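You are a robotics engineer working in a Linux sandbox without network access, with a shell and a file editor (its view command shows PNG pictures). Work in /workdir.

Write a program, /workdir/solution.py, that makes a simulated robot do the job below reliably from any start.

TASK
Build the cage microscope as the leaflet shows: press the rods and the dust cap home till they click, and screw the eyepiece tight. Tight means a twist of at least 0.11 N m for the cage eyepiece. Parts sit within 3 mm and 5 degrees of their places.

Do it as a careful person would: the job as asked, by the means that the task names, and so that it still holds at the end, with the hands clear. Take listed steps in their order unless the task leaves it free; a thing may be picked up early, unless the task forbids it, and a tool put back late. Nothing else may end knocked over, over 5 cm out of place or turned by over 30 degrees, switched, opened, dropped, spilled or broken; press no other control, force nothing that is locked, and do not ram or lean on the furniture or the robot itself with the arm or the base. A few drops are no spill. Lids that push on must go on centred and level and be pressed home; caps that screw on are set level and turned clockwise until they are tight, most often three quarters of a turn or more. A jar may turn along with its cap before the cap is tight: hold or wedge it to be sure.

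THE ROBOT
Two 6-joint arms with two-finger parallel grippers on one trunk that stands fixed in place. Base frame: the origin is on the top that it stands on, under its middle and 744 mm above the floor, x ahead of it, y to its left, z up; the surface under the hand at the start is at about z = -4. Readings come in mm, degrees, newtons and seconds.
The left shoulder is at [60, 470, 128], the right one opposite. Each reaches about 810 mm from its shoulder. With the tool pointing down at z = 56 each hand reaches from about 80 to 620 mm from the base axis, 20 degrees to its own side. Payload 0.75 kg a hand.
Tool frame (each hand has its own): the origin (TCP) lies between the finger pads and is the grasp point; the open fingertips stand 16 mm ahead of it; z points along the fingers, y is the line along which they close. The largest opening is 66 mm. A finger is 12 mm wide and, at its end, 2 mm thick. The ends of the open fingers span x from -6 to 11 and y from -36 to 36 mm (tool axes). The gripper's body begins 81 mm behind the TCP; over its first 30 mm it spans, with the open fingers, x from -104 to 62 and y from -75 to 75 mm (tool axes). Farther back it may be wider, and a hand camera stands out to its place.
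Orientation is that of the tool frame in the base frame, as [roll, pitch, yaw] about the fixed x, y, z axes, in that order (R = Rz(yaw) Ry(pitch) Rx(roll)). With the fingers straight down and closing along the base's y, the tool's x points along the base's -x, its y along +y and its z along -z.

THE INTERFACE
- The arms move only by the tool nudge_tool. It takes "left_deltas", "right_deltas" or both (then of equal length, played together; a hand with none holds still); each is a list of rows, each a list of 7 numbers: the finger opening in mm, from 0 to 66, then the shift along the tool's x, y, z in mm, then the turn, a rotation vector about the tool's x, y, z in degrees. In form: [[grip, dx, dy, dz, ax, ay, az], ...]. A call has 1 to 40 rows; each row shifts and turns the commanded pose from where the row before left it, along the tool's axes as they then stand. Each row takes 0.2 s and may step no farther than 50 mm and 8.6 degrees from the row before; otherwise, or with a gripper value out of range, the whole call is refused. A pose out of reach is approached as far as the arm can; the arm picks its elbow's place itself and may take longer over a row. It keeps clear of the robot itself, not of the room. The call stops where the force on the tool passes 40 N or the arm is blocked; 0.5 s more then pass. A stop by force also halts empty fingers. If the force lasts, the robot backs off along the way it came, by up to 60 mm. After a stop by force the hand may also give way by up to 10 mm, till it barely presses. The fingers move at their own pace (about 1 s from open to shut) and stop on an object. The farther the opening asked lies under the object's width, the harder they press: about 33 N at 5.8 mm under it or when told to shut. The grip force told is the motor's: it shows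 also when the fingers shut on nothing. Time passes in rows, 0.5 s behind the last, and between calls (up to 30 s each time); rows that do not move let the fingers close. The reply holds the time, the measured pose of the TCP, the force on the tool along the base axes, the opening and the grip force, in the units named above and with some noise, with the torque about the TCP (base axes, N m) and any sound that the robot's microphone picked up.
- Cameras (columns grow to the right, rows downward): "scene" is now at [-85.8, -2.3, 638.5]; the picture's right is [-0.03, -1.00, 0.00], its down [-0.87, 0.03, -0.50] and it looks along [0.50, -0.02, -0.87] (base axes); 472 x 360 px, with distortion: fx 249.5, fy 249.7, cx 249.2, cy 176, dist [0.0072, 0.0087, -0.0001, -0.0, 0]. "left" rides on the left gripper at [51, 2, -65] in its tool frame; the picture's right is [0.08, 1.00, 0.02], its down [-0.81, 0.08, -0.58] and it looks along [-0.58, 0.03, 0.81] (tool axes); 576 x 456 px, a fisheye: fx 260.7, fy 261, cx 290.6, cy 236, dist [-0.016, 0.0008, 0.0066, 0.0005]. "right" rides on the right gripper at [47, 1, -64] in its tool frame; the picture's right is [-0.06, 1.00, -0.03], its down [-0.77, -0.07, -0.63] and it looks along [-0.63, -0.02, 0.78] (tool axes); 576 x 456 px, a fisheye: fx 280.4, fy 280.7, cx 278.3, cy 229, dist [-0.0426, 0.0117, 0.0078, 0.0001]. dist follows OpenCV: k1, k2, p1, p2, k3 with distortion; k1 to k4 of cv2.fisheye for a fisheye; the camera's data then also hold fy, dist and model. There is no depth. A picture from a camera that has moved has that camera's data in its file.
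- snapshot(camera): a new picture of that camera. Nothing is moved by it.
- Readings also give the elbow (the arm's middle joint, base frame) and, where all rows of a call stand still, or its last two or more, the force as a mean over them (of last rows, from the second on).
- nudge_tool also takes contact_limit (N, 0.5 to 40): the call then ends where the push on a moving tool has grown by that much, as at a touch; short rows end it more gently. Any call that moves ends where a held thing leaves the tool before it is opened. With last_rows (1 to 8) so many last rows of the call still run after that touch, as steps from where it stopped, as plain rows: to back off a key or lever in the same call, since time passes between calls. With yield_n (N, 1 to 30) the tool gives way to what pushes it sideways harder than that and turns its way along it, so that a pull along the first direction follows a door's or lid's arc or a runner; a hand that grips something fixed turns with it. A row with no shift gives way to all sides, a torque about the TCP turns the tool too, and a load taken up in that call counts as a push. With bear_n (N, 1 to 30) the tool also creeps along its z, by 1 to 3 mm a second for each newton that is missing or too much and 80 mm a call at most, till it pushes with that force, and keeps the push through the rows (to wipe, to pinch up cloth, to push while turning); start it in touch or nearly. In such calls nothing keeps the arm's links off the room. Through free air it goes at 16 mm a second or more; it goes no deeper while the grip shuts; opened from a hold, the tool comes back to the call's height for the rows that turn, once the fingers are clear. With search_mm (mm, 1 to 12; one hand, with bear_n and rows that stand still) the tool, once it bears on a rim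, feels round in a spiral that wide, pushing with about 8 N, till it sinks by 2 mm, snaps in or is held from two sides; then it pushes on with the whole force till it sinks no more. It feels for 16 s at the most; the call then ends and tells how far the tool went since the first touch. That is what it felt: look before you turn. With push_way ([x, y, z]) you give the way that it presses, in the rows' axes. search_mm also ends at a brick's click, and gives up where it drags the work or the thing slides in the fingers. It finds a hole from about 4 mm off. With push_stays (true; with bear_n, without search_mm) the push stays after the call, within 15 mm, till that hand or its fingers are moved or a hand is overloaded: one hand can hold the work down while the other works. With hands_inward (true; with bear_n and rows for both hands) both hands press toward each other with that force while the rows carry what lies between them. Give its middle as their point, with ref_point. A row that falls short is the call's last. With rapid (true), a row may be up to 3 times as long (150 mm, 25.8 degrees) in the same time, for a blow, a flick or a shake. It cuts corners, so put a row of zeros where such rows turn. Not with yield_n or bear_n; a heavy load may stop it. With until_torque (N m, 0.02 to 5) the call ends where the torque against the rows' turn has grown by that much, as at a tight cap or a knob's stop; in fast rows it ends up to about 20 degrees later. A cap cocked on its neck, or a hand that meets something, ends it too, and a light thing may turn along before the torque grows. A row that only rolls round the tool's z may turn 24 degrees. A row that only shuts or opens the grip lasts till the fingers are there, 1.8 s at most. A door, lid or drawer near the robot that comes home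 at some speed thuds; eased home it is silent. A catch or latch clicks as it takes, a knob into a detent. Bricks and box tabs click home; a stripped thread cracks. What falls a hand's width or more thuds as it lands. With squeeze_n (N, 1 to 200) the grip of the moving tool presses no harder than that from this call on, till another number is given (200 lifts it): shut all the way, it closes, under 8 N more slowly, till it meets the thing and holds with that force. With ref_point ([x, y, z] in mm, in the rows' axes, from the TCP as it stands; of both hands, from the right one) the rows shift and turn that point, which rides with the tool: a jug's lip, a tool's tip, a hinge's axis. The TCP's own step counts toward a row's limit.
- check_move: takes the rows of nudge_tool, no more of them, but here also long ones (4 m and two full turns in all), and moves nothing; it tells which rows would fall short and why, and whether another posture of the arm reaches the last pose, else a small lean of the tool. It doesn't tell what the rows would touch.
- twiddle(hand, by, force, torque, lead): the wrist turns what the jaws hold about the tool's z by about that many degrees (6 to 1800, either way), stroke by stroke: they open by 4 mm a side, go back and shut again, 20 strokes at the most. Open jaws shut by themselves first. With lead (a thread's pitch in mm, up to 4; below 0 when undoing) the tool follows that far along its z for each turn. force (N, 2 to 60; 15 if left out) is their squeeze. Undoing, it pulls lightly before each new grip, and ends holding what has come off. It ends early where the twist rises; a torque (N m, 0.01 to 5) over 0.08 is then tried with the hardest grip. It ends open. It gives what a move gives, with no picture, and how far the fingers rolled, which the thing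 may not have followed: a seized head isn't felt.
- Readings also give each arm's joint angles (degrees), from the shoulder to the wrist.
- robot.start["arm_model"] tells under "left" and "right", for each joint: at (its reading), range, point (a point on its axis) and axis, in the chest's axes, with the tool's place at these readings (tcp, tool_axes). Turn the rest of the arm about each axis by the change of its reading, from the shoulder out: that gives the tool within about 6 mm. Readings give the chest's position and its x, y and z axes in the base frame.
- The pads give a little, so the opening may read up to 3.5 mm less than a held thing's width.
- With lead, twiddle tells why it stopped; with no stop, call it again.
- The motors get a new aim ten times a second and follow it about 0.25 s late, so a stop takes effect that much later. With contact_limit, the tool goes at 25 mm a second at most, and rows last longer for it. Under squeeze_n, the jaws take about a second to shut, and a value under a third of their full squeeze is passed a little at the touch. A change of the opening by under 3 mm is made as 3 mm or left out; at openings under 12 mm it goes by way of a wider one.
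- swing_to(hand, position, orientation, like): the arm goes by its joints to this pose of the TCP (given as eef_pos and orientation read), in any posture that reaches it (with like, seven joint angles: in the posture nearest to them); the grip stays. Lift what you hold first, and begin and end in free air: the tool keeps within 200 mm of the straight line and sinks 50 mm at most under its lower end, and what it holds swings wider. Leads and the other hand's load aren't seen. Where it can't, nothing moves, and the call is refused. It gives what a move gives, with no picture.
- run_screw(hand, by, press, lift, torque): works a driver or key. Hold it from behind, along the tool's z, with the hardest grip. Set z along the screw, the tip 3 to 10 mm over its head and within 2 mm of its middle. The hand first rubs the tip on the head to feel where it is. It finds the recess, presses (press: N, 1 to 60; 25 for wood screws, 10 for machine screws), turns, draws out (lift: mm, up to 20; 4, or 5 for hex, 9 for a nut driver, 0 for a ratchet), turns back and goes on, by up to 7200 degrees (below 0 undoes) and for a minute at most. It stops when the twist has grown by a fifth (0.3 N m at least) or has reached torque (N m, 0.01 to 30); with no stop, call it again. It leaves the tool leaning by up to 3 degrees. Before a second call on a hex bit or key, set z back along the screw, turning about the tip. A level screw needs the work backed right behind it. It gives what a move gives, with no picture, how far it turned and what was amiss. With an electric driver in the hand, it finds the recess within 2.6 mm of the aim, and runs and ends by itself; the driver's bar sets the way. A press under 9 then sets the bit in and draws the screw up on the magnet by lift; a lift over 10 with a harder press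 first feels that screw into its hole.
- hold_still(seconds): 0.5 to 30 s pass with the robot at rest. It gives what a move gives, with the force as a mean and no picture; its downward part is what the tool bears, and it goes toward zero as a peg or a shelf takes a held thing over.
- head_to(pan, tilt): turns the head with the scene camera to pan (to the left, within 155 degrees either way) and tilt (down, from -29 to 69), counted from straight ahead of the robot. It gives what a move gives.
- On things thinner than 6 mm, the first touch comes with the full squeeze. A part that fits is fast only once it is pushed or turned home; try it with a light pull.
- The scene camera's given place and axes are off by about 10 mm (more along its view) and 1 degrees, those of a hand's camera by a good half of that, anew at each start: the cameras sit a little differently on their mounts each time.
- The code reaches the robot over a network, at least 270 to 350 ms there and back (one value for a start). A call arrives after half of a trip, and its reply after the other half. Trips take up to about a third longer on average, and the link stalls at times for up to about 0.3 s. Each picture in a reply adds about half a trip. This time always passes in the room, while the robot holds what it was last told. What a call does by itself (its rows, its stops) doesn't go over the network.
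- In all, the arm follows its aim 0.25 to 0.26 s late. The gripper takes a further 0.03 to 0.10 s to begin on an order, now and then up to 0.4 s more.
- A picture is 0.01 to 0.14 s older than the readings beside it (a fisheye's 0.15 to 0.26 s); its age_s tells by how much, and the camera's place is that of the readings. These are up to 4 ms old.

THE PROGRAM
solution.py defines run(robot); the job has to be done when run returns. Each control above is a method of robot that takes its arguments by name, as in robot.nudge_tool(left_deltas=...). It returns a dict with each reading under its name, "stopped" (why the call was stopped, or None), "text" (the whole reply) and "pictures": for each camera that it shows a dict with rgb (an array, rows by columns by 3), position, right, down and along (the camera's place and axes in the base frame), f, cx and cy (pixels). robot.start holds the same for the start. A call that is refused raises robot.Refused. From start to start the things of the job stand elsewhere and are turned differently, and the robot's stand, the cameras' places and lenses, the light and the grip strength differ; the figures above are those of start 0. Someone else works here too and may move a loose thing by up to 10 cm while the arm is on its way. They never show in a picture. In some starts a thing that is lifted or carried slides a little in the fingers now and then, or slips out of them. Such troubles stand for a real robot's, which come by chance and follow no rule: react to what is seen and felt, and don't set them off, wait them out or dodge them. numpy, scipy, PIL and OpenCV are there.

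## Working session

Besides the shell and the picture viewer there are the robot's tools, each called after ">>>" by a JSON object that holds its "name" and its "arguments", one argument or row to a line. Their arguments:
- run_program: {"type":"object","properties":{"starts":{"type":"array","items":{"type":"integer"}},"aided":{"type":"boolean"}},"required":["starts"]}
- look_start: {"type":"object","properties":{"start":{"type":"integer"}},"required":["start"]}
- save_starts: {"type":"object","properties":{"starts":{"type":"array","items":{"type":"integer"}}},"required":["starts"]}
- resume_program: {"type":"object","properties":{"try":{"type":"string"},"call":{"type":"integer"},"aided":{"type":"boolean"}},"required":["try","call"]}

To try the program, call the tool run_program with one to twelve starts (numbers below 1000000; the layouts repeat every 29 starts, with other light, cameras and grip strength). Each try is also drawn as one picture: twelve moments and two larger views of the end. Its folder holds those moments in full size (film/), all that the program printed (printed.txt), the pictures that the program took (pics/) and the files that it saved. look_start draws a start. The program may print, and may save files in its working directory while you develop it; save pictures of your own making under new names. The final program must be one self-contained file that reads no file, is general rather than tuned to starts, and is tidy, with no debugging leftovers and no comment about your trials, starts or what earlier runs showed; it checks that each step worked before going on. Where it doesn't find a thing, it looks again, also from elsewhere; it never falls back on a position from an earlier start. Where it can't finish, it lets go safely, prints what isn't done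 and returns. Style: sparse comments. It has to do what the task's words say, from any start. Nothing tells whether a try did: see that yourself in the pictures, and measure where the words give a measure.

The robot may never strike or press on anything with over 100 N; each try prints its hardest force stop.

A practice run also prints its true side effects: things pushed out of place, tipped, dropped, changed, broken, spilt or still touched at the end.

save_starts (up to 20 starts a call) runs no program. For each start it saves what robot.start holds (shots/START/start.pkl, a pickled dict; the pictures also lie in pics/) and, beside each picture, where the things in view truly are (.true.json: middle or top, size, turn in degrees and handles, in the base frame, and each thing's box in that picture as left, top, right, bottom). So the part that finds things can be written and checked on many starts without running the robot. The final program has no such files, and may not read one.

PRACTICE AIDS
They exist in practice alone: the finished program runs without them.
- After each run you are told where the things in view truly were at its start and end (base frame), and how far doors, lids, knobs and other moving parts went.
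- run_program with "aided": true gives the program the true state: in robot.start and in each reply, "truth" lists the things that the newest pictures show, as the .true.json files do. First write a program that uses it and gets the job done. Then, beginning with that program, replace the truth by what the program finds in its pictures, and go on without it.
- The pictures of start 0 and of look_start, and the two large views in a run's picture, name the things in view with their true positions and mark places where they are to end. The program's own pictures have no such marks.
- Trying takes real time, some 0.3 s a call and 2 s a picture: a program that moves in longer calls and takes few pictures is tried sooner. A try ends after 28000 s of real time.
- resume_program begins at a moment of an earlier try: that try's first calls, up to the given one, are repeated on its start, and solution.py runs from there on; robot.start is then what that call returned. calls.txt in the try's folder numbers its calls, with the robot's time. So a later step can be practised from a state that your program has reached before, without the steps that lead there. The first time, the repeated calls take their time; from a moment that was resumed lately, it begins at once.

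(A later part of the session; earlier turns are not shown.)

```bash
cd /workdir && cat src/a_base.py src/b_arm.py src/c_parts.py
```

```text
"""Builds the cage microscope with two arms, guided by the hand cameras."""
import contextlib
import copy
import functools
import itertools
from collections import namedtuple

import cv2
import numpy as np
from numpy.linalg import inv, norm
from scipy import ndimage
from scipy.spatial.transform import Rotation


class Trouble(Exception):
    """A step did not work out."""


class Lost(Trouble):
    """A part is nowhere on the table, so that trying again is of no use."""


# ---------------------------------------------------------------- geometry

def rot(x=0., y=0., z=0.):
    T = np.eye(4)
    T[:3, :3] = cv2.Rodrigues(np.radians([x, y, z]))[0]
    return T


def shift(x=0., y=0., z=0.):
    T = np.eye(4)
    T[:3, 3] = x, y, z
    return T


def motion(pivot, by):
    """A shift by the first three numbers and a turn by the last three, both in the pivot's frame."""
    return pivot @ shift(*by[:3]) @ rot(*by[3:]) @ inv(pivot)


def turn_of(T):
    return Rotation.from_matrix(T[:3, :3]).as_rotvec(degrees=True)


def apply(T, points):
    return np.asarray(points) @ T[:3, :3].T + T[:3, 3]


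def between(A, B, t):
    T = A @ rot(*turn_of(inv(A) @ B) * t)
    T[:3, 3] = A[:3, 3] + t * (B[:3, 3] - A[:3, 3])
    return T


def heading(v):
    return np.degrees(np.arctan2(v[1], v[0]))


def wrap(angle, period=360):
    return (angle + period / 2) % period - period / 2


def grid(*axes):
    return np.stack(np.meshgrid(*axes, indexing='ij'), -1)
# ---------------------------------------------------------------- arms

UPPER, FORE, HAND, CRANK = 305.93, 300., 199.75, 11.31
LOW = np.array([-170, -100, 18, -168, 14, -168])
HIGH = np.array([170, 67, 150, 168, 121, 168])
STIFFNESS = np.array([70, 119, 126, 42, 42, 17.])  # N mm per square degree
OPEN, FOREARM_RADIUS, PEDESTAL_RADIUS = 66., 44., 105.


def links(q):
    """Frames of elbow, wrist and tool, seen from the shoulder."""
    elbow = rot(z=q[0]) @ rot(y=q[1] + CRANK) @ shift(z=UPPER)
    wrist = elbow @ rot(y=q[2] - CRANK) @ shift(z=FORE)
    return elbow, wrist, wrist @ rot(z=q[3]) @ rot(y=q[4]) @ rot(z=q[5]) @ shift(z=HAND)


def joints(T):
    w = T[:3, 3] - HAND * T[:3, 2]
    bend = np.arccos(np.clip((w @ w - UPPER ** 2 - FORE ** 2) / (2 * UPPER * FORE), -1, .997))
    lift = np.arctan2(np.hypot(*w[:2]), w[2]) - np.arctan2(FORE * np.sin(bend), UPPER + FORE * np.cos(bend))
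    M = (rot(z=heading(w)) @ rot(y=np.degrees(lift + bend))).T @ T
    wrist = np.arctan2(M[1, 2], M[0, 2]), np.arccos(np.clip(M[2, 2], -1, 1)), np.arctan2(M[2, 1], -M[2, 0])
    return np.degrees([0, lift, bend, *wrist]) + [heading(w), -CRANK, CRANK, 0, 0, 0]


def sag_and_friction(q):
    """Degrees by which the command has to lead each joint: against gravity, and to move it."""
    upper, fore = np.sin(np.radians([q[1] + CRANK, q[1] + q[2]]))
    R = rot(y=q[1] + q[2]) @ rot(z=q[3])
    hand = np.cross((R @ rot(y=q[4]))[:3, 2], [0, 0, -1])
    elbow = fore + .2 * hand[1]
    shoulder = 1.3 * upper + elbow
    sag = -np.array([0, .64 * shoulder, .58 * elbow, .4 * hand @ R[:3, 2], .35 * hand @ R[:3, 1], 0])
    return sag, np.array([.31, .1 + .34 * max(shoulder, .6), .47, .12, .11, .23])


class Arm:
    """One arm. Poses are in the table's frame, corrected by the calibration in `errors`."""

    # shoulder place and tilt, joint offsets, camera place and turn
    SPREAD = np.array([4, 4, 6, .4, .4, 1.5, .6, .6, 2.5, 2, 2, 4, 4, 5, .5, .5, .5])

    def __init__(self, robot, side):
        self.robot, self.side = robot, side
        self.sign = 1 if side == 'left' else -1
        self.shoulder = np.array([60., 470 * self.sign, 128])
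        self.errors = np.zeros(len(self.SPREAD))
        self.read(robot.start)
        self.aim, self.grip, self.other, self.heard = self.q.copy(), OPEN, None, ''
        data = robot.start['pictures'][side]
        camera = shift(*data['position'])
        camera[:3, :3] = Rotation.from_matrix(np.c_[data['right'], data['down'], data['along']]).as_matrix()
        self.bracket = inv(shift(*self.shoulder) @ links(self.q)[2]) @ camera

    def read(self, reply):
        T = shift(*(reply[self.side + '_eef_pos'] - self.shoulder))
        T[:3, :3] = Rotation.from_euler('xyz', reply[self.side + '_orientation'], degrees=True).as_matrix()
        self.q, self.reply = joints(T), reply
        self.opening = reply[self.side + '_opening']
        self.force = np.array(reply.get(self.side + '_mean force', reply[self.side + '_contact_force']))

    def mount(self):
        return shift(*(self.shoulder + self.errors[:3] + [0, 0, 4])) @ rot(*self.errors[3:5])

    def pose(self, q=None):
        return self.mount() @ links((self.q if q is None else q) + self.errors[5:11])[2]

    def eye(self):
        return shift(*self.errors[11:14]) @ self.bracket @ rot(*self.errors[14:])

    def solve(self, T):
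        return joints(inv(self.mount()) @ T) - self.errors[5:11]

    def reaches(self, T, margin=0):
        q = self.solve(T)
        return bool((q > LOW + margin).all() and (q < HIGH - margin).all())

    def forearm(self, q):
        elbow, wrist, _ = links(q + self.errors[5:11])
        return apply(self.mount(), np.linspace(elbow[:3, 3], wrist[:3, 3], 20))

    def jacobian(self, q, point):
        """Millimetres that a point of the tool moves for a degree of each joint."""
        here = apply(self.pose(q), point)
        return np.array([apply(self.pose(q + .01 * e), point) - here for e in np.eye(6)]).T / .01

    def command(self, control, aim, **arguments):
        try:
            self.read(control(**arguments))
        except self.robot.Refused as refusal:
            raise Trouble(refusal) from None
        self.aim, self.heard = aim.copy(), self.heard + self.reply.get('heard', '')
        if self.reply['stopped']:
            for arm in (self, self.other):
                arm.read(self.reply)
                arm.aim = arm.q.copy()
            raise Trouble(self.reply['stopped'])

    def send(self, aims, wait=1, **options):
        rows, last = [], self.aim
        for aim in aims:
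            step = inv(links(last)[2]) @ links(aim)[2]
            n = int(max(norm(step[:3, 3]) / 45, norm(turn_of(step)) / 8, abs(aim - last).max() / 12)) + 1
            way = [links(q)[2] for q in np.linspace(last, aim, n + 1)]
            steps = [inv(A) @ B for A, B in zip(way, way[1:])]
            rows += [[float(v) for v in (self.grip, *D[:3, 3], *turn_of(D))] for D in steps]
            last = aim
        rows += [[float(self.grip), 0, 0, 0, 0, 0, 0]] * wait
        for i in range(0, len(rows), 40):
            self.command(self.robot.nudge_tool, last, **{self.side + '_deltas': rows[i:i + 40]}, **options)

    def swing(self, q):
        """Goes to a posture by an absolute command, which also tells where the command stands."""
        aim = q + sag_and_friction(q)[0]
        T = shift(*self.shoulder) @ links(aim)[2]
        angles = Rotation.from_matrix(T[:3, :3]).as_euler('xyz', degrees=True)
        like = np.insert(aim * [-self.sign, 1, 1, -self.sign, 1, -self.sign], 2, 0)
        self.command(self.robot.swing_to, aim, hand=self.side, position=T[:3, 3].tolist(),
                     orientation=angles.tolist(), like=like.tolist())

    def follow(self, way, wait=1, **options):
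        aims, last = [], self.q
        for q in way:
            sag, friction = sag_and_friction(q)
            aims.append(q + sag + friction * np.clip((q - last) / .08, -1, 1))
            last = np.clip(last, q - .08, q + .08)
        self.send(aims, wait, **options)

    def line(self, T, step=12., start=None):
        A = self.pose() if start is None else start
        n = int(max(norm(T[:3, 3] - A[:3, 3]) / step, norm(turn_of(inv(A) @ T)) / 5)) + 1
        return [np.clip(self.solve(between(A, T, (i + 1) / n)), LOW - 3, HIGH + 2) for i in range(n)]

    def move(self, T, step=12., wait=1):
        self.follow(self.line(T, step), wait)

    def set_grip(self, opening, **options):
        self.grip = float(np.clip(opening, 0, OPEN))
        self.send([], 2, **options)

    def roll(self, angle, **options):
        """Turns the wrist, and tells whether the twist stopped it."""
        try:
            self.send([self.aim + [0, 0, 0, 0, 0, angle]], 0, **options)
        except Trouble as trouble:
            if 'torque' not in str(trouble):
                raise
        return bool(self.reply['stopped'])

    def twist(self):
        """Turns the wrist a little clockwise and tells the torque that this takes, friction included."""
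        self.roll(2.5)
        return -self.pose()[:3, 2] @ self.reply[self.side + '_wrist_torque']

    def snapshot(self):
        return Picture(self, self.robot.snapshot(camera=self.side)['pictures'][self.side])

    def glide(self, by):
        """Shifts the command without turning it, which the motors follow more evenly."""
        side = np.radians(np.cross([0, 0, 1], links(self.q)[1][:3, 3]))
        turn, lead = by @ side / (side @ side), self.aim[0] - self.q[0]
        wanted = turn + .3 * np.sign(turn) if abs(turn) * norm(side) > .3 else np.clip(lead, -.15, .15)
        by, T = by + side * (wanted - lead - turn), links(self.aim)[2]
        self.send([joints(shift(*by * t) @ T) for t in np.linspace(0, 1, int(norm(by) / 1.5) + 2)[1:]])

    def sink(self, point, goal, gain):
        self.glide((goal - apply(self.pose(), point)) * [gain, gain, 1])

    def hover(self, T, point, within, tries=6):
        """Lowers a point of the tool to its place, anew till the sticking joints leave it close enough."""
        goal, above = apply(T, point), np.array([0, 0, 7.])
        for attempt in range(tries):
            self.move(shift(z=16) @ T)
            self.swing(self.q)
            self.move(shift(*above) @ T, 3)
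            above += .6 * np.clip(goal + [0, 0, 7] - apply(self.pose(), point), -3, 3)
            self.sink(point, goal + [0, 0, 3], .8)
            self.sink(point, goal, .5)
            miss = apply(self.pose(), point) - goal
            if norm(miss * [1, 1, .2]) < within + .1 * attempt or attempt and miss[2] > 4:
                break

    def bear(self, force):
        """Adds to the downward push without pushing sideways."""
        lead = self.jacobian(self.q, PAD).T @ [0, 0, -force] / STIFFNESS
        self.send(np.linspace(self.aim, self.aim + lead, 4)[1:])
# ---------------------------------------------------------------- parts

def circle(x, y, radius, z, spacing):
    a = np.linspace(0, 2 * np.pi, int(max(8, 2 * np.pi * radius / spacing)), endpoint=False)
    return np.c_[x + radius * np.cos(a), y + radius * np.sin(a), z + 0 * a, -np.sin(a), np.cos(a), 0 * a]


def segment(a, b, spacing):
    way = np.subtract(b, a)
    n = int(norm(way) / spacing) + 1
    return np.c_[a + np.outer((np.arange(n) + .5) / n, way), np.tile(way / norm(way), (n, 1))]


class Shape:
    """Stacked solids (radius or half sides, bottom, top) with the rims of their bores (x, y, radius, z)."""

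    def __init__(self, solids, bores=(), colour=None, face=-1):
        self.solids, self.bores, self.colour = solids, bores, colour
        self.outline, _, self.face = solids[face]
        self.height = solids[-1][2]
        self.radius = max(norm(size) for size, _, _ in solids)
        self.span = np.hypot(self.radius, self.height / 2)
        self.width = 2 * max(np.min(size) for size, _, _ in solids)
        self.period = 0 if np.isscalar(self.outline) else 90 if np.ptp(self.outline) == 0 else 180

    def resting(self, tilt):
        """The pose in which it rests on the table: upright, on its side or upside down."""
        middle = Part.scale * self.height / 2
        return shift(z=Part.scale * self.width / 2 if tilt == 90 else middle) @ rot(y=tilt) @ shift(z=-middle)

    def reversed(self):
        return shift(z=Part.scale * self.height) @ rot(y=180)

    def edges(self, eye, spacing):
        """Points and directions of the edges and of the outline that is seen from `eye`."""
        lines = [circle(*bore, spacing) for bore in self.bores if bore[2] > .6 * spacing]
        for size, bottom, top in self.solids:
            levels = (bottom, top) if top - bottom > 2 else (top,)
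            if np.isscalar(size):
                lines += [circle(0, 0, size, z, spacing) for z in levels]
                a = np.arctan2(eye[1], eye[0]) + np.arccos(size / max(size, norm(eye[:2]))) * np.array([-1, 1])
                corners = size * np.c_[np.cos(a), np.sin(a)]
            else:
                corners = CORNERS * size
                lines += [segment([*corners[i - 1], z], [*corners[i], z], spacing) for i in range(4) for z in levels]
            lines += [segment([*c, bottom], [*c, top], spacing) for c in corners if len(levels) > 1]
        return np.vstack(lines)

    def hides(self, eye, points):
        way, hidden = eye - points + 1e-9, np.zeros(len(points), bool)
        for size, bottom, top in self.solids:
            half = np.broadcast_to(size, 2) - .05
            ends = (np.array([[*-half, bottom + .05], [*half, top - .05]])[:, None] - points) / way
            enter, leave = ends.min(0).max(1), ends.max(0).min(1)
            if np.isscalar(size):
                a, b = (way[:, :2] ** 2).sum(1), (way[:, :2] * points[:, :2]).sum(1)
                root = np.sqrt(np.maximum(b * b - a * ((points[:, :2] ** 2).sum(1) - half[0] ** 2), 0))
                enter, leave = np.maximum(enter, (-b - root) / a), np.minimum(leave, (-b + root) / a)
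            hidden |= np.maximum(enter, 0) < np.minimum(leave, 1)
        return hidden

    def distance(self, points):
        gaps = []
        for size, bottom, top in self.solids:
            aside = norm(points[:, :2], axis=1, keepdims=True) if np.isscalar(size) else abs(points[:, :2])
            out = np.c_[aside - size, np.maximum(bottom - points[:, 2], points[:, 2] - top)]
            gaps.append(norm(np.maximum(out, 0), axis=1) + np.minimum(out.max(1), 0))
        return np.min(gaps, 0)


def rod_holes(radius, z):
    return [(x, y, radius, z) for x, y in 20 * CORNERS]


# A top face's colour: ranges of the logarithms of brightness, red/green and blue/green, less the table's.
CORNERS = np.array([[1, 1], [-1, 1], [-1, -1], [1, -1]])
CELL = [(9.5, .4, 6), (12.5, 6, 17), (11.6, 17, 18)], [(0, 0, 8.9, 18)]
PALE, DARK = [(0, .9), (-.08, .09), (-.11, .09)], [(-2.5, -.18), (-.12, .14), (-.12, .14)]
SHAPES = {
    'base': Shape([((60, 60), 0, 24)], [(0, 0, 13.1, 24), *rod_holes(3.35, 24)], [(-.5, .5), (-.4, -.06), (.05, .3)]),
    'rod stand': Shape([((25, 87.5), 0, 28)], (), PALE),
    'lamp': Shape([(12.5, 0, 29.2)], [(0, 0, 9, 30)], [(-.3, .7), (-.08, .25), (-2, -.2)]),
    'plate': Shape([((27, 27), 0, 12)], [(0, 0, 10.1, 12), *rod_holes(3.5, 12)], DARK),
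    'target cell': Shape(*CELL, PALE),
    'short tube': Shape([(18, 0, 20)], [(0, 0, 13.1, 0), (0, 0, 13.1, 20)], PALE),
    'objective': Shape(*CELL, [(-.8, .4), (.03, .3), (-.8, -.13)]),
    'long tube': Shape([(18, 0, 32)], [(0, 0, 13.1, 0), (0, 0, 13.1, 32)], [(-2, .2), (-2, -.25), (-1.2, -.12)]),
    'head plate': Shape([((27, 27), 0, 12), (14.5, 12, 17)],
                        [(0, 0, 9.9, 0), (0, 0, 9.9, 17), *rod_holes(3.5, 0), *rod_holes(3.5, 12)],
                        [(-2, .3), (.6, 3), (-1.5, .8)], face=0),
    'eyepiece': Shape([(9.3, 0, 6), (15, 6, 29.8), (12, 29.8, 39.2)], [(0, 0, 7.2, 40)], DARK),
    'dust cap': Shape([(15.5, 0, 13), (14.6, 13, 14)], [(0, 0, 12.5, 0)], [(-.5, .5), (.2, .9), (-1.5, -.25)]),
    'rod': Shape([(3, 2, 126), (1.8, 126, 128)], (), PALE),
}
STEADY = 'base', 'rod stand'
REVERSIBLE = 'rod', 'plate', 'short tube', 'long tube'


class Part:
    """A thing with its pose on the table or, while it has a holder, in that arm's tool frame."""

    scale, fast, tipped, grasp = 1., False, False, np.eye(4)

    def __init__(self, name, local, holder=None):
        self.name, self.shape, self.local, self.holder = name, SHAPES[name], local, holder

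    def pose(self, picture=None):
        return self.holder.pose(picture and picture.q) @ self.local if self.holder else self.local

    def place(self, T):
        self.local = inv(self.holder.pose()) @ T if self.holder else T

    def ground(self):
        """Puts it level with the table if it seems to rest there."""
        lowest = self.points()[:, 2].min()
        self.place(shift(z=-lowest * (lowest < 2)) @ self.pose())

    def frame(self, picture=None):
        return self.pose(picture) * [self.scale, self.scale, self.scale, 1]

    def at(self, z):
        return apply(self.frame(), [0, 0, z])

    def middle(self):
        return self.at(self.shape.height / 2)

    def tilt(self):
        return np.degrees(np.arccos(np.clip(self.pose()[2, 2], -1, 1)))

    def points(self):
        return apply(self.frame(), self.shape.edges(np.ones(3), 6)[:, :3])

    def distance(self, points):
        return self.shape.distance(apply(inv(self.frame()), np.atleast_2d(points))) * self.scale

    def hides(self, eye, points, picture=None):
        back = inv(self.frame(picture))
        return self.shape.hides(apply(back, eye), apply(back, np.atleast_2d(points)))


# Sections of a finger: tool z, from x, to x, and its inner and outer face beyond half the opening.
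FINGER = np.array([[14.5, -1.2, 9.4, -.15, -.15], [-26, -15.1, 17.5, 3.55, 17.5], [-40, -21, 23, 4.8, 24],
                   [-48, -24, 31, 5.5, 27], [-60, -28, 32, 6.5, 31], [-81, -22, 18, 8, 31]])
HOUSING = [((-32, 25), (-73, 73), (-114, -81)), ((-104, -50), (-24, 24), (-135, -97)),
           ((25, 60), (-14, 14), (-88, -62)), ((-35, 28), (-32, 32), (-230, -114))]
PAD, TIP = np.array([3.5, 0, 11]), 15.


def finger_pieces(opening):
    """Convex pieces of both fingers, each by the corners of two sections."""
    corners = np.array([[(x, opening / 2 + y, s[0]) for x in s[1:3] for y in s[3:]] for s in FINGER])
    return [np.vstack(corners[i:i + 2]) * [1, side, 1] for i in range(len(FINGER) - 1) for side in (1, -1)]


@functools.cache
def gripper(opening):
    """Points on the gripper's surface."""
    points = [piece[:4] + [0, 0, 1] for piece in finger_pieces(opening)[:2]]
    for piece in finger_pieces(opening):
        spacing = 3 if piece[0, 2] > -45 else 8
        for section in np.linspace(piece[:4], piece[4:], int(np.ptp(piece[:, 2]) / spacing) + 2):
            points += [section] + [segment(section[i], section[i + 2], spacing)[:, :3] for i in (0, 1)]
    for box in HOUSING:
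        block = grid(*[np.linspace(a, b, int((b - a) / 9) + 2) for a, b in box]).reshape(-1, 3)
        points.append(block[(block[:, :, None] == box).any((1, 2))])
    return np.vstack(points)


def tool_at(point, turn, lean):
    """The tool's pose with its pads at the point, the fingers leaning from straight down toward `turn`."""
    return shift(*point) @ rot(z=turn) @ rot(y=180 - lean) @ shift(*-PAD)


class Fingertips:
    """The outline of the open fingers' ends, as their own camera sees it."""

    height = 0

    def edges(self, eye, spacing):
        return np.vstack([segment(tip[a], tip[b], spacing) for tip in finger_pieces(OPEN)[:2]
                          for a, b in ((0, 2), (0, 4), (3, 7))])

    def hides(self, eye, points):
        return np.zeros(len(points), bool)


SHAPES['fingertips'] = Fingertips()
```

```bash
cd /workdir && cat src/d_vision.py src/e_survey.py
```

```text
# ---------------------------------------------------------------- pictures

BENCH = grid(np.arange(-20, 650, 2.), np.arange(-630, 630, 2.))


class Picture:
    """A fisheye picture of a hand camera. Its larger derived images are kept for a few pictures only."""

    def __init__(self, arm, data):
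        self.arm, self.q, self.opening, self.rgb = arm, arm.q.copy(), arm.opening, data['rgb']
        self.f, self.centre = np.array([data['f'], data['fy']]), np.array([data['cx'], data['cy']])
        self.lens = np.r_[data['dist'][::-1], 1]
        self.prepare()

    def prepare(self):
        """Masks the fingers and the lens's dark corners, and finds the table's colour."""
        lit = np.argwhere(self.image.max(2) > 45)[:, ::-1].astype(np.int32)
        clear = cv2.fillConvexPoly(np.zeros(self.image.shape[:2], np.uint8), cv2.convexHull(lit), 1)
        for piece in finger_pieces(self.opening):
            cv2.fillConvexPoly(clear, cv2.convexHull(self.project(piece, inv(self.arm.eye())).astype(np.int32)), 0)
        self.clear = cv2.erode(clear, np.ones((5, 5)), borderValue=0)
        pixels, weight = self.cover(BENCH[::5, ::5], 0)
        self.table = np.float32([np.quantile(channel, .5, weights=weight + 1e-9, method='inverted_cdf')
                                 for channel in cv2.split(tint_of(sample(self.image, pixels)))])

    @property
    @functools.lru_cache(3)
    def image(self):
        return cv2.GaussianBlur(self.rgb.astype(np.float32), (0, 0), .7)

    @property
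    @functools.lru_cache(8)
    def field(self):
        field, strength = edge_field(self.image)
        return field / (strength + 2.5 ** 2) * self.clear[..., None]

    @property
    def tint(self):
        return tint_of(self.image) - self.table

    def coloured(self, shape):
        return cv2.inRange(self.tint, *np.transpose(shape.colour)) / np.float32(255)

    def roughness(self):
        return edge_field(cv2.GaussianBlur(self.image, (0, 0), 1))[1][..., 0]

    def silhouette(self, part):
        hull = cv2.convexHull(self.project(part.points()).astype(np.int32))
        return cv2.fillConvexPoly(np.zeros_like(self.clear), hull, 1) * self.clear > 0

    def without(self, parts):
        """A copy in which the edges of these parts are masked."""
        picture = copy.copy(self)
        picture.clear = self.clear.copy()
        for part in parts:
            for pixel in self.outline(part, parts)[1].round().astype(int):
                cv2.circle(picture.clear, pixel, 3, 0, -1)
        return picture

    def oddness(self, shape, known):
        """How much each pixel speaks for a thing like this, and against the table and the known parts."""
        faces = {part: self.silhouette(part) for part in known}
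        table = ~np.any(list(faces.values()), 0)
        ground = ~np.any([face for part, face in faces.items() if part.name != 'base'], 0)
        odd = ((self.tint / np.float32([.3, .15, .15])) ** 2).sum(2) * table + self.roughness() / 50 * self.clear
        alike = self.coloured(shape) * ground
        return (1 - np.exp(-odd - 3 * alike * ~table)) * (1 + alike)

    def cover(self, places, z):
        """The pixels of a level grid of places, and how well each is seen."""
        points = np.dstack([places, np.full(places.shape[:2], z)])
        pixels, way = self.project(points), self.pose()[:3, 3] - points
        detail = np.clip(way[..., 2] / norm(way, axis=2) ** 3 * self.f[0] ** 2, 0, 1)
        return pixels, (sample(self.clear, pixels) * detail).astype(np.float32)

    def pose(self):
        return self.arm.pose(self.q) @ self.arm.eye()

    def project(self, points, T=None):
        P = apply(inv(self.pose()) if T is None else T, points)
        r = np.hypot(P[..., 0], P[..., 1]) + 1e-9
        angle = np.minimum(np.arctan2(r, P[..., 2]), 1.5)
        return P[..., :2] * (angle * np.polyval(self.lens, angle ** 2) / r)[..., None] * self.f + self.centre

    def outline(self, part, others=()):
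        """The part's edge points that should show, their pixels and the normals there."""
        camera, frame = self.pose(), part.frame(self)
        T = inv(camera) @ frame
        eye = inv(T)[:3, 3]
        lines = part.shape.edges(eye, 3 * norm(eye - [0, 0, part.shape.height / 2]) / self.f[0])
        lines = lines[sample(self.clear, self.project(lines[None, :, :3], T))[0] > 0]
        for other in {part, *others}:
            lines = lines[~other.hides(camera[:3, 3], apply(frame, lines[:, :3]), self)]
        pixels = self.project(lines[:, :3], T)
        along = self.project(lines[:, :3] + .05 * lines[:, 3:], T) - pixels
        return lines[:, :3], pixels, along[:, ::-1] * [1, -1] / (norm(along, axis=1, keepdims=True) + 1e-12)

    def sparse_outline(self, part, others=()):
        """The outline without the points that crowd together where a face is seen edge-on."""
        outline = self.outline(part, others)
        single = np.unique(outline[1] // 3 @ [1, 1e4], return_index=True)[1]
        return [column[single] for column in outline]

    def support(self, part, moves, others=()):
        """How many of the part's edge points lie along edges after each of the moves, and of how many."""
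        points, _, normals = self.sparse_outline(part, others)
        moved = apply(part.frame(self), points) @ moves[:, :3, :3].transpose(0, 2, 1) + moves[:, None, :3, 3]
        return np.tensordot(sample(self.field, self.project(moved)), doubled(normals)), len(points)

    def sweep(self, part, ways):
        """The same, quickly and roughly, for small shifts."""
        _, pixels, normals = self.sparse_outline(part)
        steps = self.project(part.middle() + ways) - self.project(part.middle())
        return np.tensordot(sample(self.field, pixels + steps[:, None]), doubled(normals)), len(pixels)

    def match(self, part, reach, others=()):
        """Pairs the part's edge points with the picture's edges up to `reach` pixels from them."""
        points, pixels, normals = self.outline(part, others)
        steps = np.arange(-reach - .75, reach + .76, .25)
        across = pixels[:, None] + normals[:, None] * steps[:, None]
        profile = sum(sample(self.image, across + k * normals[:, None, ::-1] * [1, -1], cv2.INTER_CUBIC)
                      for k in (-1, 0, 1)) / 3
        slope = norm(profile[:, 4:] - profile[:, :-4], axis=2)
        before, here, after, steps = slope[:, :-2], slope[:, 1:-1], slope[:, 2:], steps[3:-3]
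        peaks = (here >= before) & (here > after)
        best = np.arange(len(points)), np.argmax(peaks * np.sqrt(here) * np.exp(-(steps / reach) ** 2), 1)
        bend = np.minimum(before + after - 2 * here, -1e-6)
        offset = (steps + np.clip((before - after) / bend / 8, -.2, .2))[best]
        weights = (peaks * here ** 2 / (here ** 2 + 6 ** 2))[best]
        return Match(self, part, points, pixels + normals * offset[:, None], normals, weights)


class Match(namedtuple('Match', 'picture part points pixels normals weights')):
    def misses(self):
        seen = self.picture.project(apply(self.part.frame(self.picture), self.points))
        return ((seen - self.pixels) * self.normals).sum(1)


def tint_of(image):
    return cv2.transform(np.log(image + 8), np.float32([[1 / 3, 1 / 3, 1 / 3], [1, -1, 0], [0, -1, 1]]))


def sample(image, pixels, mode=cv2.INTER_LINEAR):
    if not pixels.size:
        return np.zeros(pixels.shape[:2] + image.shape[2:])
    return cv2.remap(image, pixels.astype(np.float32), None, mode)


def improve(assign, x, spread, matches, noise):
    """A robust least-squares step for the unknowns x, which `assign` puts into effect."""
    def misses(x):
        assign(x * spread)
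        return np.concatenate([m.misses() for m in matches]) / noise

    miss, step = misses(x), 0 * x
    J = np.array([misses(x + 1e-3 * e) - miss for e in np.eye(len(x))]).T / 1e-3
    trust = np.concatenate([m.weights for m in matches])
    for slack in (3, 2, 1.5, 1, 1, 1):
        weighted = J.T * trust / (1 + ((miss + J @ step) / slack) ** 2) ** 1.5
        step = -np.linalg.solve(weighted @ J + np.eye(len(x)), weighted @ miss + x)
    assign((x + step) * spread)
    return x + step


def doubled(ways):
    x, y = np.moveaxis(ways, -1, 0)
    return np.stack([x * x - y * y, 2 * x * y], -1, dtype=np.float32)


def edge_field(image):
    """Edge directions as doubled angles, so that edges of either sign add up and clutter cancels."""
    dy, dx = (np.atleast_3d(cv2.Scharr(image, cv2.CV_32F, *order, scale=1 / 32)) for order in ((0, 1), (1, 0)))
    field = np.dstack([(dx * dx - dy * dy).sum(2), (2 * dx * dy).sum(2)])
    return field, (dx * dx + dy * dy).sum(2, keepdims=True)


def spot(pictures, shape, places=BENCH, count=1):
    """The likeliest poses of a shape that stands on the table, by its top face's edges and colour."""
    cell, scale = places[1, 0, 0] - places[0, 0, 0], Part.scale
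    total, seen = 0, .12 + .04 * len(pictures)
    for picture in pictures:
        pixels, weight = picture.cover(places, shape.face * scale)
        field, strength = edge_field(sample(picture.image, pixels))
        alike = sample(picture.coloured(shape), pixels)
        total = total + np.dstack([field / (strength + 3 ** 2), alike]) * weight[..., None]
        seen = seen + weight
    *field, alike = cv2.split(total / seen[..., None])
    steps = cell * np.arange(-int(shape.radius / cell) - 6, int(shape.radius / cell) + 7)
    score, turns = np.zeros_like(alike), np.zeros_like(alike)
    for turn in np.arange(0, shape.period or 1, np.degrees(1.5 * cell / shape.radius)):
        xy = grid(steps, steps) @ rot(z=turn)[:2, :2] / scale
        outside = (abs(xy) - shape.outline).max(2) if shape.period else norm(xy, axis=2) - shape.outline
        beyond = np.max([outside] + [r - norm(xy - [x, y], axis=2) for x, y, r, z in shape.bores if z], 0)
        face = cv2.GaussianBlur(np.clip(.5 - beyond / cell, 0, 1).astype(np.float32), (0, 0), .6)
        rim, strength = edge_field(face)
        edges = sum(cv2.filter2D(f, -1, k / strength.sum()) for f, k in zip(field, cv2.split(rim)))
        inner, outer = beyond < -.5, abs(outside - 6) < 2.5
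        colour = cv2.filter2D(alike, -1, inner / inner.sum() - .6 * outer / outer.sum())
        fitness = np.maximum(edges + .15, 0) * (colour + .1)
        turns[fitness > score], score = turn, np.maximum(score, fitness)
    found = []
    for _ in range(count):
        i = np.unravel_index(score.argmax(), score.shape)
        found.append((score[i], shift(*places[i]) @ rot(z=turns[i])))
        score[norm(places - places[i], axis=2) < shape.width] = 0
    return found


def members(part, others):
    return [part] + [other for other in others if other.holder is part]


def tally(pictures, part, others=(), moves=np.eye(4)[None]):
    return map(sum, zip(*(picture.support(member, moves, others)
                          for picture in pictures for member in members(part, others))))


def support(*arguments):
    """The share of a part's outline that shows as edges."""
    hits, count = tally(*arguments)
    return hits / (count + 10)


def evidence(*arguments):
    """How much more of the outline shows than would by chance. Unlike the share, it does not favour hiding."""
    hits, count = tally(*arguments)
    return hits - .25 * count


def hunt(pictures, part, moves, others=()):
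    """Moves the part by whichever of the moves the pictures bear out best."""
    scores = support(pictures, part, others, moves)
    part.place(moves[scores.argmax()] @ part.pose())
    return scores.max()


def fit(pictures, part, spread, others=(), reaches=(4, 2.5, 1.5), pivot=None, guess=np.zeros(6)):
    """Fits the part's pose to the edges, within the spread of its shift and turn in the pivot's frame."""
    T, x = part.pose(), guess
    pivot = shift(*part.middle()) if pivot is None else pivot
    part.place(motion(pivot, x * spread) @ T)
    for reach in reaches:
        matches = [picture.match(member, reach, others) for picture in pictures for member in members(part, others)]
        x = improve(lambda by: part.place(motion(pivot, by) @ T), x, np.array(spread), matches, reach / 3)
    return support(pictures, part, others)[0]


GUESSES = np.random.default_rng(0).normal(0, 1.3, (600, 6))


def track(pictures, part, spread, others=(), pivot=None):
    """Fits from several first guesses, since parallel edges are easily mistaken for one another."""
    T, results = part.pose(), []
    pivot = shift(*part.middle()) if pivot is None else pivot
    scores = support(pictures, part, others, np.array([motion(pivot, x * spread) for x in GUESSES]))
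    for guess in (np.zeros(6), *GUESSES[np.argsort(-scores)[:4]]):
        part.place(T)
        score = fit(pictures, part, spread, others, (3, 2, 1.5), pivot, guess)
        results.append((evidence(pictures, part, others)[0], score, part.local))
    _, score, part.local = max(results, key=lambda result: result[0])
    return score


def track_widely(pictures, part, spreads, others, pivot=None):
    """Takes a fit of wider spread only where the pictures bear it out clearly better."""
    local, results = part.local, []
    for rank, spread in enumerate(spreads):
        part.local = local
        score = track(pictures, part, spread, others, pivot)
        results.append(((evidence(pictures, part, others)[0] + 20) * .93 ** rank, score, part.local))
    _, score, part.local = max(results, key=lambda result: result[0])
    return score


def find_foot(picture, rod, pivot):
    """Swings a held rod about the pads till it ends where the picture turns from dark steel to lighter ground."""
    near = heading(apply(inv(rod.pose()), picture.pose()[:3, 3]))
    rim = np.array([apply(rod.frame() @ rot(z=near + a), [3, 0, 2]) for a in range(-45, 46, 15)])
    moves = [motion(pivot, [0, 0, 0, 0, a, 0]) for a in np.arange(-9, 9, .05)]
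    light = sample(picture.tint, picture.project(np.array([apply(M, rim) for M in moves])))[..., 0].mean(1)
    rod.place(moves[6 + np.argmax(light[12:] - light[:-12])] @ rod.pose())


def best_views(pictures, place, count=5):
    return sorted(pictures, key=lambda p: -p.cover(place[:2] + 15 * CORNERS[None], place[2])[1].sum())[:count]
# ---------------------------------------------------------------- calibration

def finger_picture(pictures):
    """The open fingers before a blank ground, since nothing else is dark in all of the pictures."""
    picture = copy.copy(pictures[0])
    picture.rgb = np.minimum(np.max([p.rgb for p in pictures], 0), 150)
    picture.clear = np.ones_like(picture.clear)
    return picture


def find_fingers(arm, pictures):
    def assign(x):
        arm.errors[11:] = x

    picture, tips, x = finger_picture(pictures), Part('fingertips', np.eye(4), arm), np.zeros(6)
    tips.scale = 1
    for reach in (40, 25, 12, 6, 3):
        match = picture.match(tips, reach)
        x = improve(assign, x, Arm.SPREAD[11:], [match], reach / 2)
    for picture in pictures:
        picture.prepare()
    return match


def sightings(pictures, name):
    """Where a part shows in the single pictures, tied to the place that most of them agree on."""
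    top = np.array([0, 0, SHAPES[name].face])
    found = [(picture, *spot([picture], SHAPES[name], BENCH[::2, ::2] if name == 'base' else BENCH)[0])
             for picture in pictures]
    found = [(picture, score, T, picture.project(apply(T, top))) for picture, score, T in found if score > .15]
    if len(found) < 3:
        return []
    part = Part(name, max((f[2] for f in found), key=lambda T: sum(
        score / (1 + (norm(picture.project(apply(T, top)) - pixel) / 40) ** 2) for picture, score, _, pixel in found)))
    return [Match(picture, part, np.array([top, top]), pixel, np.eye(2), np.full(2, 2 * score))
            for picture, score, _, pixel in found]


def adjust(arms, parts, matches, noise, scale_spread):
    """Fits the arms' errors, the parts' places and their common scale to what the pictures show."""
    poses, scale = [part.local for part in parts], Part.scale

    def assign(x):
        for arm, errors in zip(arms, np.split(x[:len(known)], len(arms))):
            arm.errors = errors
        for part, T, (dx, dy, turn) in zip(parts, poses, x[len(known):-1].reshape(-1, 3)):
            part.local = motion(shift(*T[:3, 3]), [dx, dy, 0, 0, 0, turn]) @ T
        Part.scale = scale + x[-1]

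    known = np.concatenate([arm.errors / Arm.SPREAD for arm in arms])
    spread = np.r_[np.tile(Arm.SPREAD, len(arms)), [50, 50, 5] * len(parts), scale_spread]
    improve(assign, np.r_[known, np.zeros(3 * len(parts) + 1)], spread, matches, noise)


def identify(pictures, names):
    """Finds the named upright parts, the clearest first and never two in one place."""
    options, wanted, found = [], list(names), []
    for name in dict.fromkeys(names):
        for score, T in spot(pictures, SHAPES[name], BENCH, 4):
            part = Part(name, T)
            options.append((max(score, 0) ** .5 * fit(best_views(pictures, T[:3, 3]), part, [3, 3, 0, 0, 0, 4]), part))
    for score, part in sorted(options, key=lambda option: -option[0]):
        if part.name in wanted and score > .25 and all(other.distance(part.middle()[None])[0] > 3 for other in found):
            wanted.remove(part.name)
            found.append(part)
    return found


def calibrate(arms, pictures, names):
    """Finds the arms' errors together with the parts that serve as landmarks."""
    tips = [find_fingers(arm, [p for p in pictures if p.arm is arm]) for arm in arms]
    seen = [m for name in ('base', 'lamp', 'dust cap', 'head plate', 'long tube') for m in sightings(pictures, name)]
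    for noise in (25, 12, 6, 3, 1.5):
        adjust(arms, list(dict.fromkeys(m.part for m in seen)), seen + tips, noise, 0)
    for reaches in ((5, 3), (2.5, 1.5)):
        parts = identify(pictures, names)
        for reach in reaches:
            matches = [picture.match(part, reach, parts) for picture in pictures for part in parts]
            adjust(arms, parts, [m for m in matches if len(m.points) > 4] + tips, reach / 3, .05)
    return parts


def fit_rod(pictures, rod, others, most=5):
    foot, tilts = shift(*rod.at(11)), np.arange(-most, most + .1, .5)
    hunt(pictures, rod, np.array([motion(foot, [0, 0, 0, a, b, 0]) for a in tilts for b in tilts]), others)
    return fit(pictures, rod, [.4, .4, .5, 1, 1, 0], others, (2, 1.5), foot)


ROOM = grid(*[np.arange(a, b, 8, np.int16) for a, b in ((-160, 800), (-760, 760), (0, 400))])
EMPTY = np.full(ROOM.shape[:3], 99, np.int8)


def free_room(pictures, parts):
    """Distances from whatever is neither a known part nor air through which the bare table was seen."""
    votes = 0
    for picture in pictures:
        bare = cv2.inRange(picture.tint, (-.5, -.05, -.05), (.25, .05, .05)) * (picture.roughness() < 12)
        bare = cv2.morphologyEx(bare * picture.clear / 255, cv2.MORPH_OPEN, np.ones((9, 9)))
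        votes = votes + np.array([sample(bare, picture.project(sheet)) for sheet in ROOM])
    solid, floor = np.minimum.accumulate(votes < 1.5, 2), ROOM[:, :, 1].reshape(-1, 3)
    solid[np.min([part.distance(floor) for part in parts], 0).reshape(solid.shape[:2]) < 28] = False
    return 8 * ndimage.distance_transform_edt(~ndimage.minimum_filter(solid, (3, 3, 1))).astype(np.float32) - 4


def clearance(room, points):
    return ndimage.map_coordinates(room, (points - ROOM[0, 0, 0]).T / 8, order=1, mode='nearest')
```

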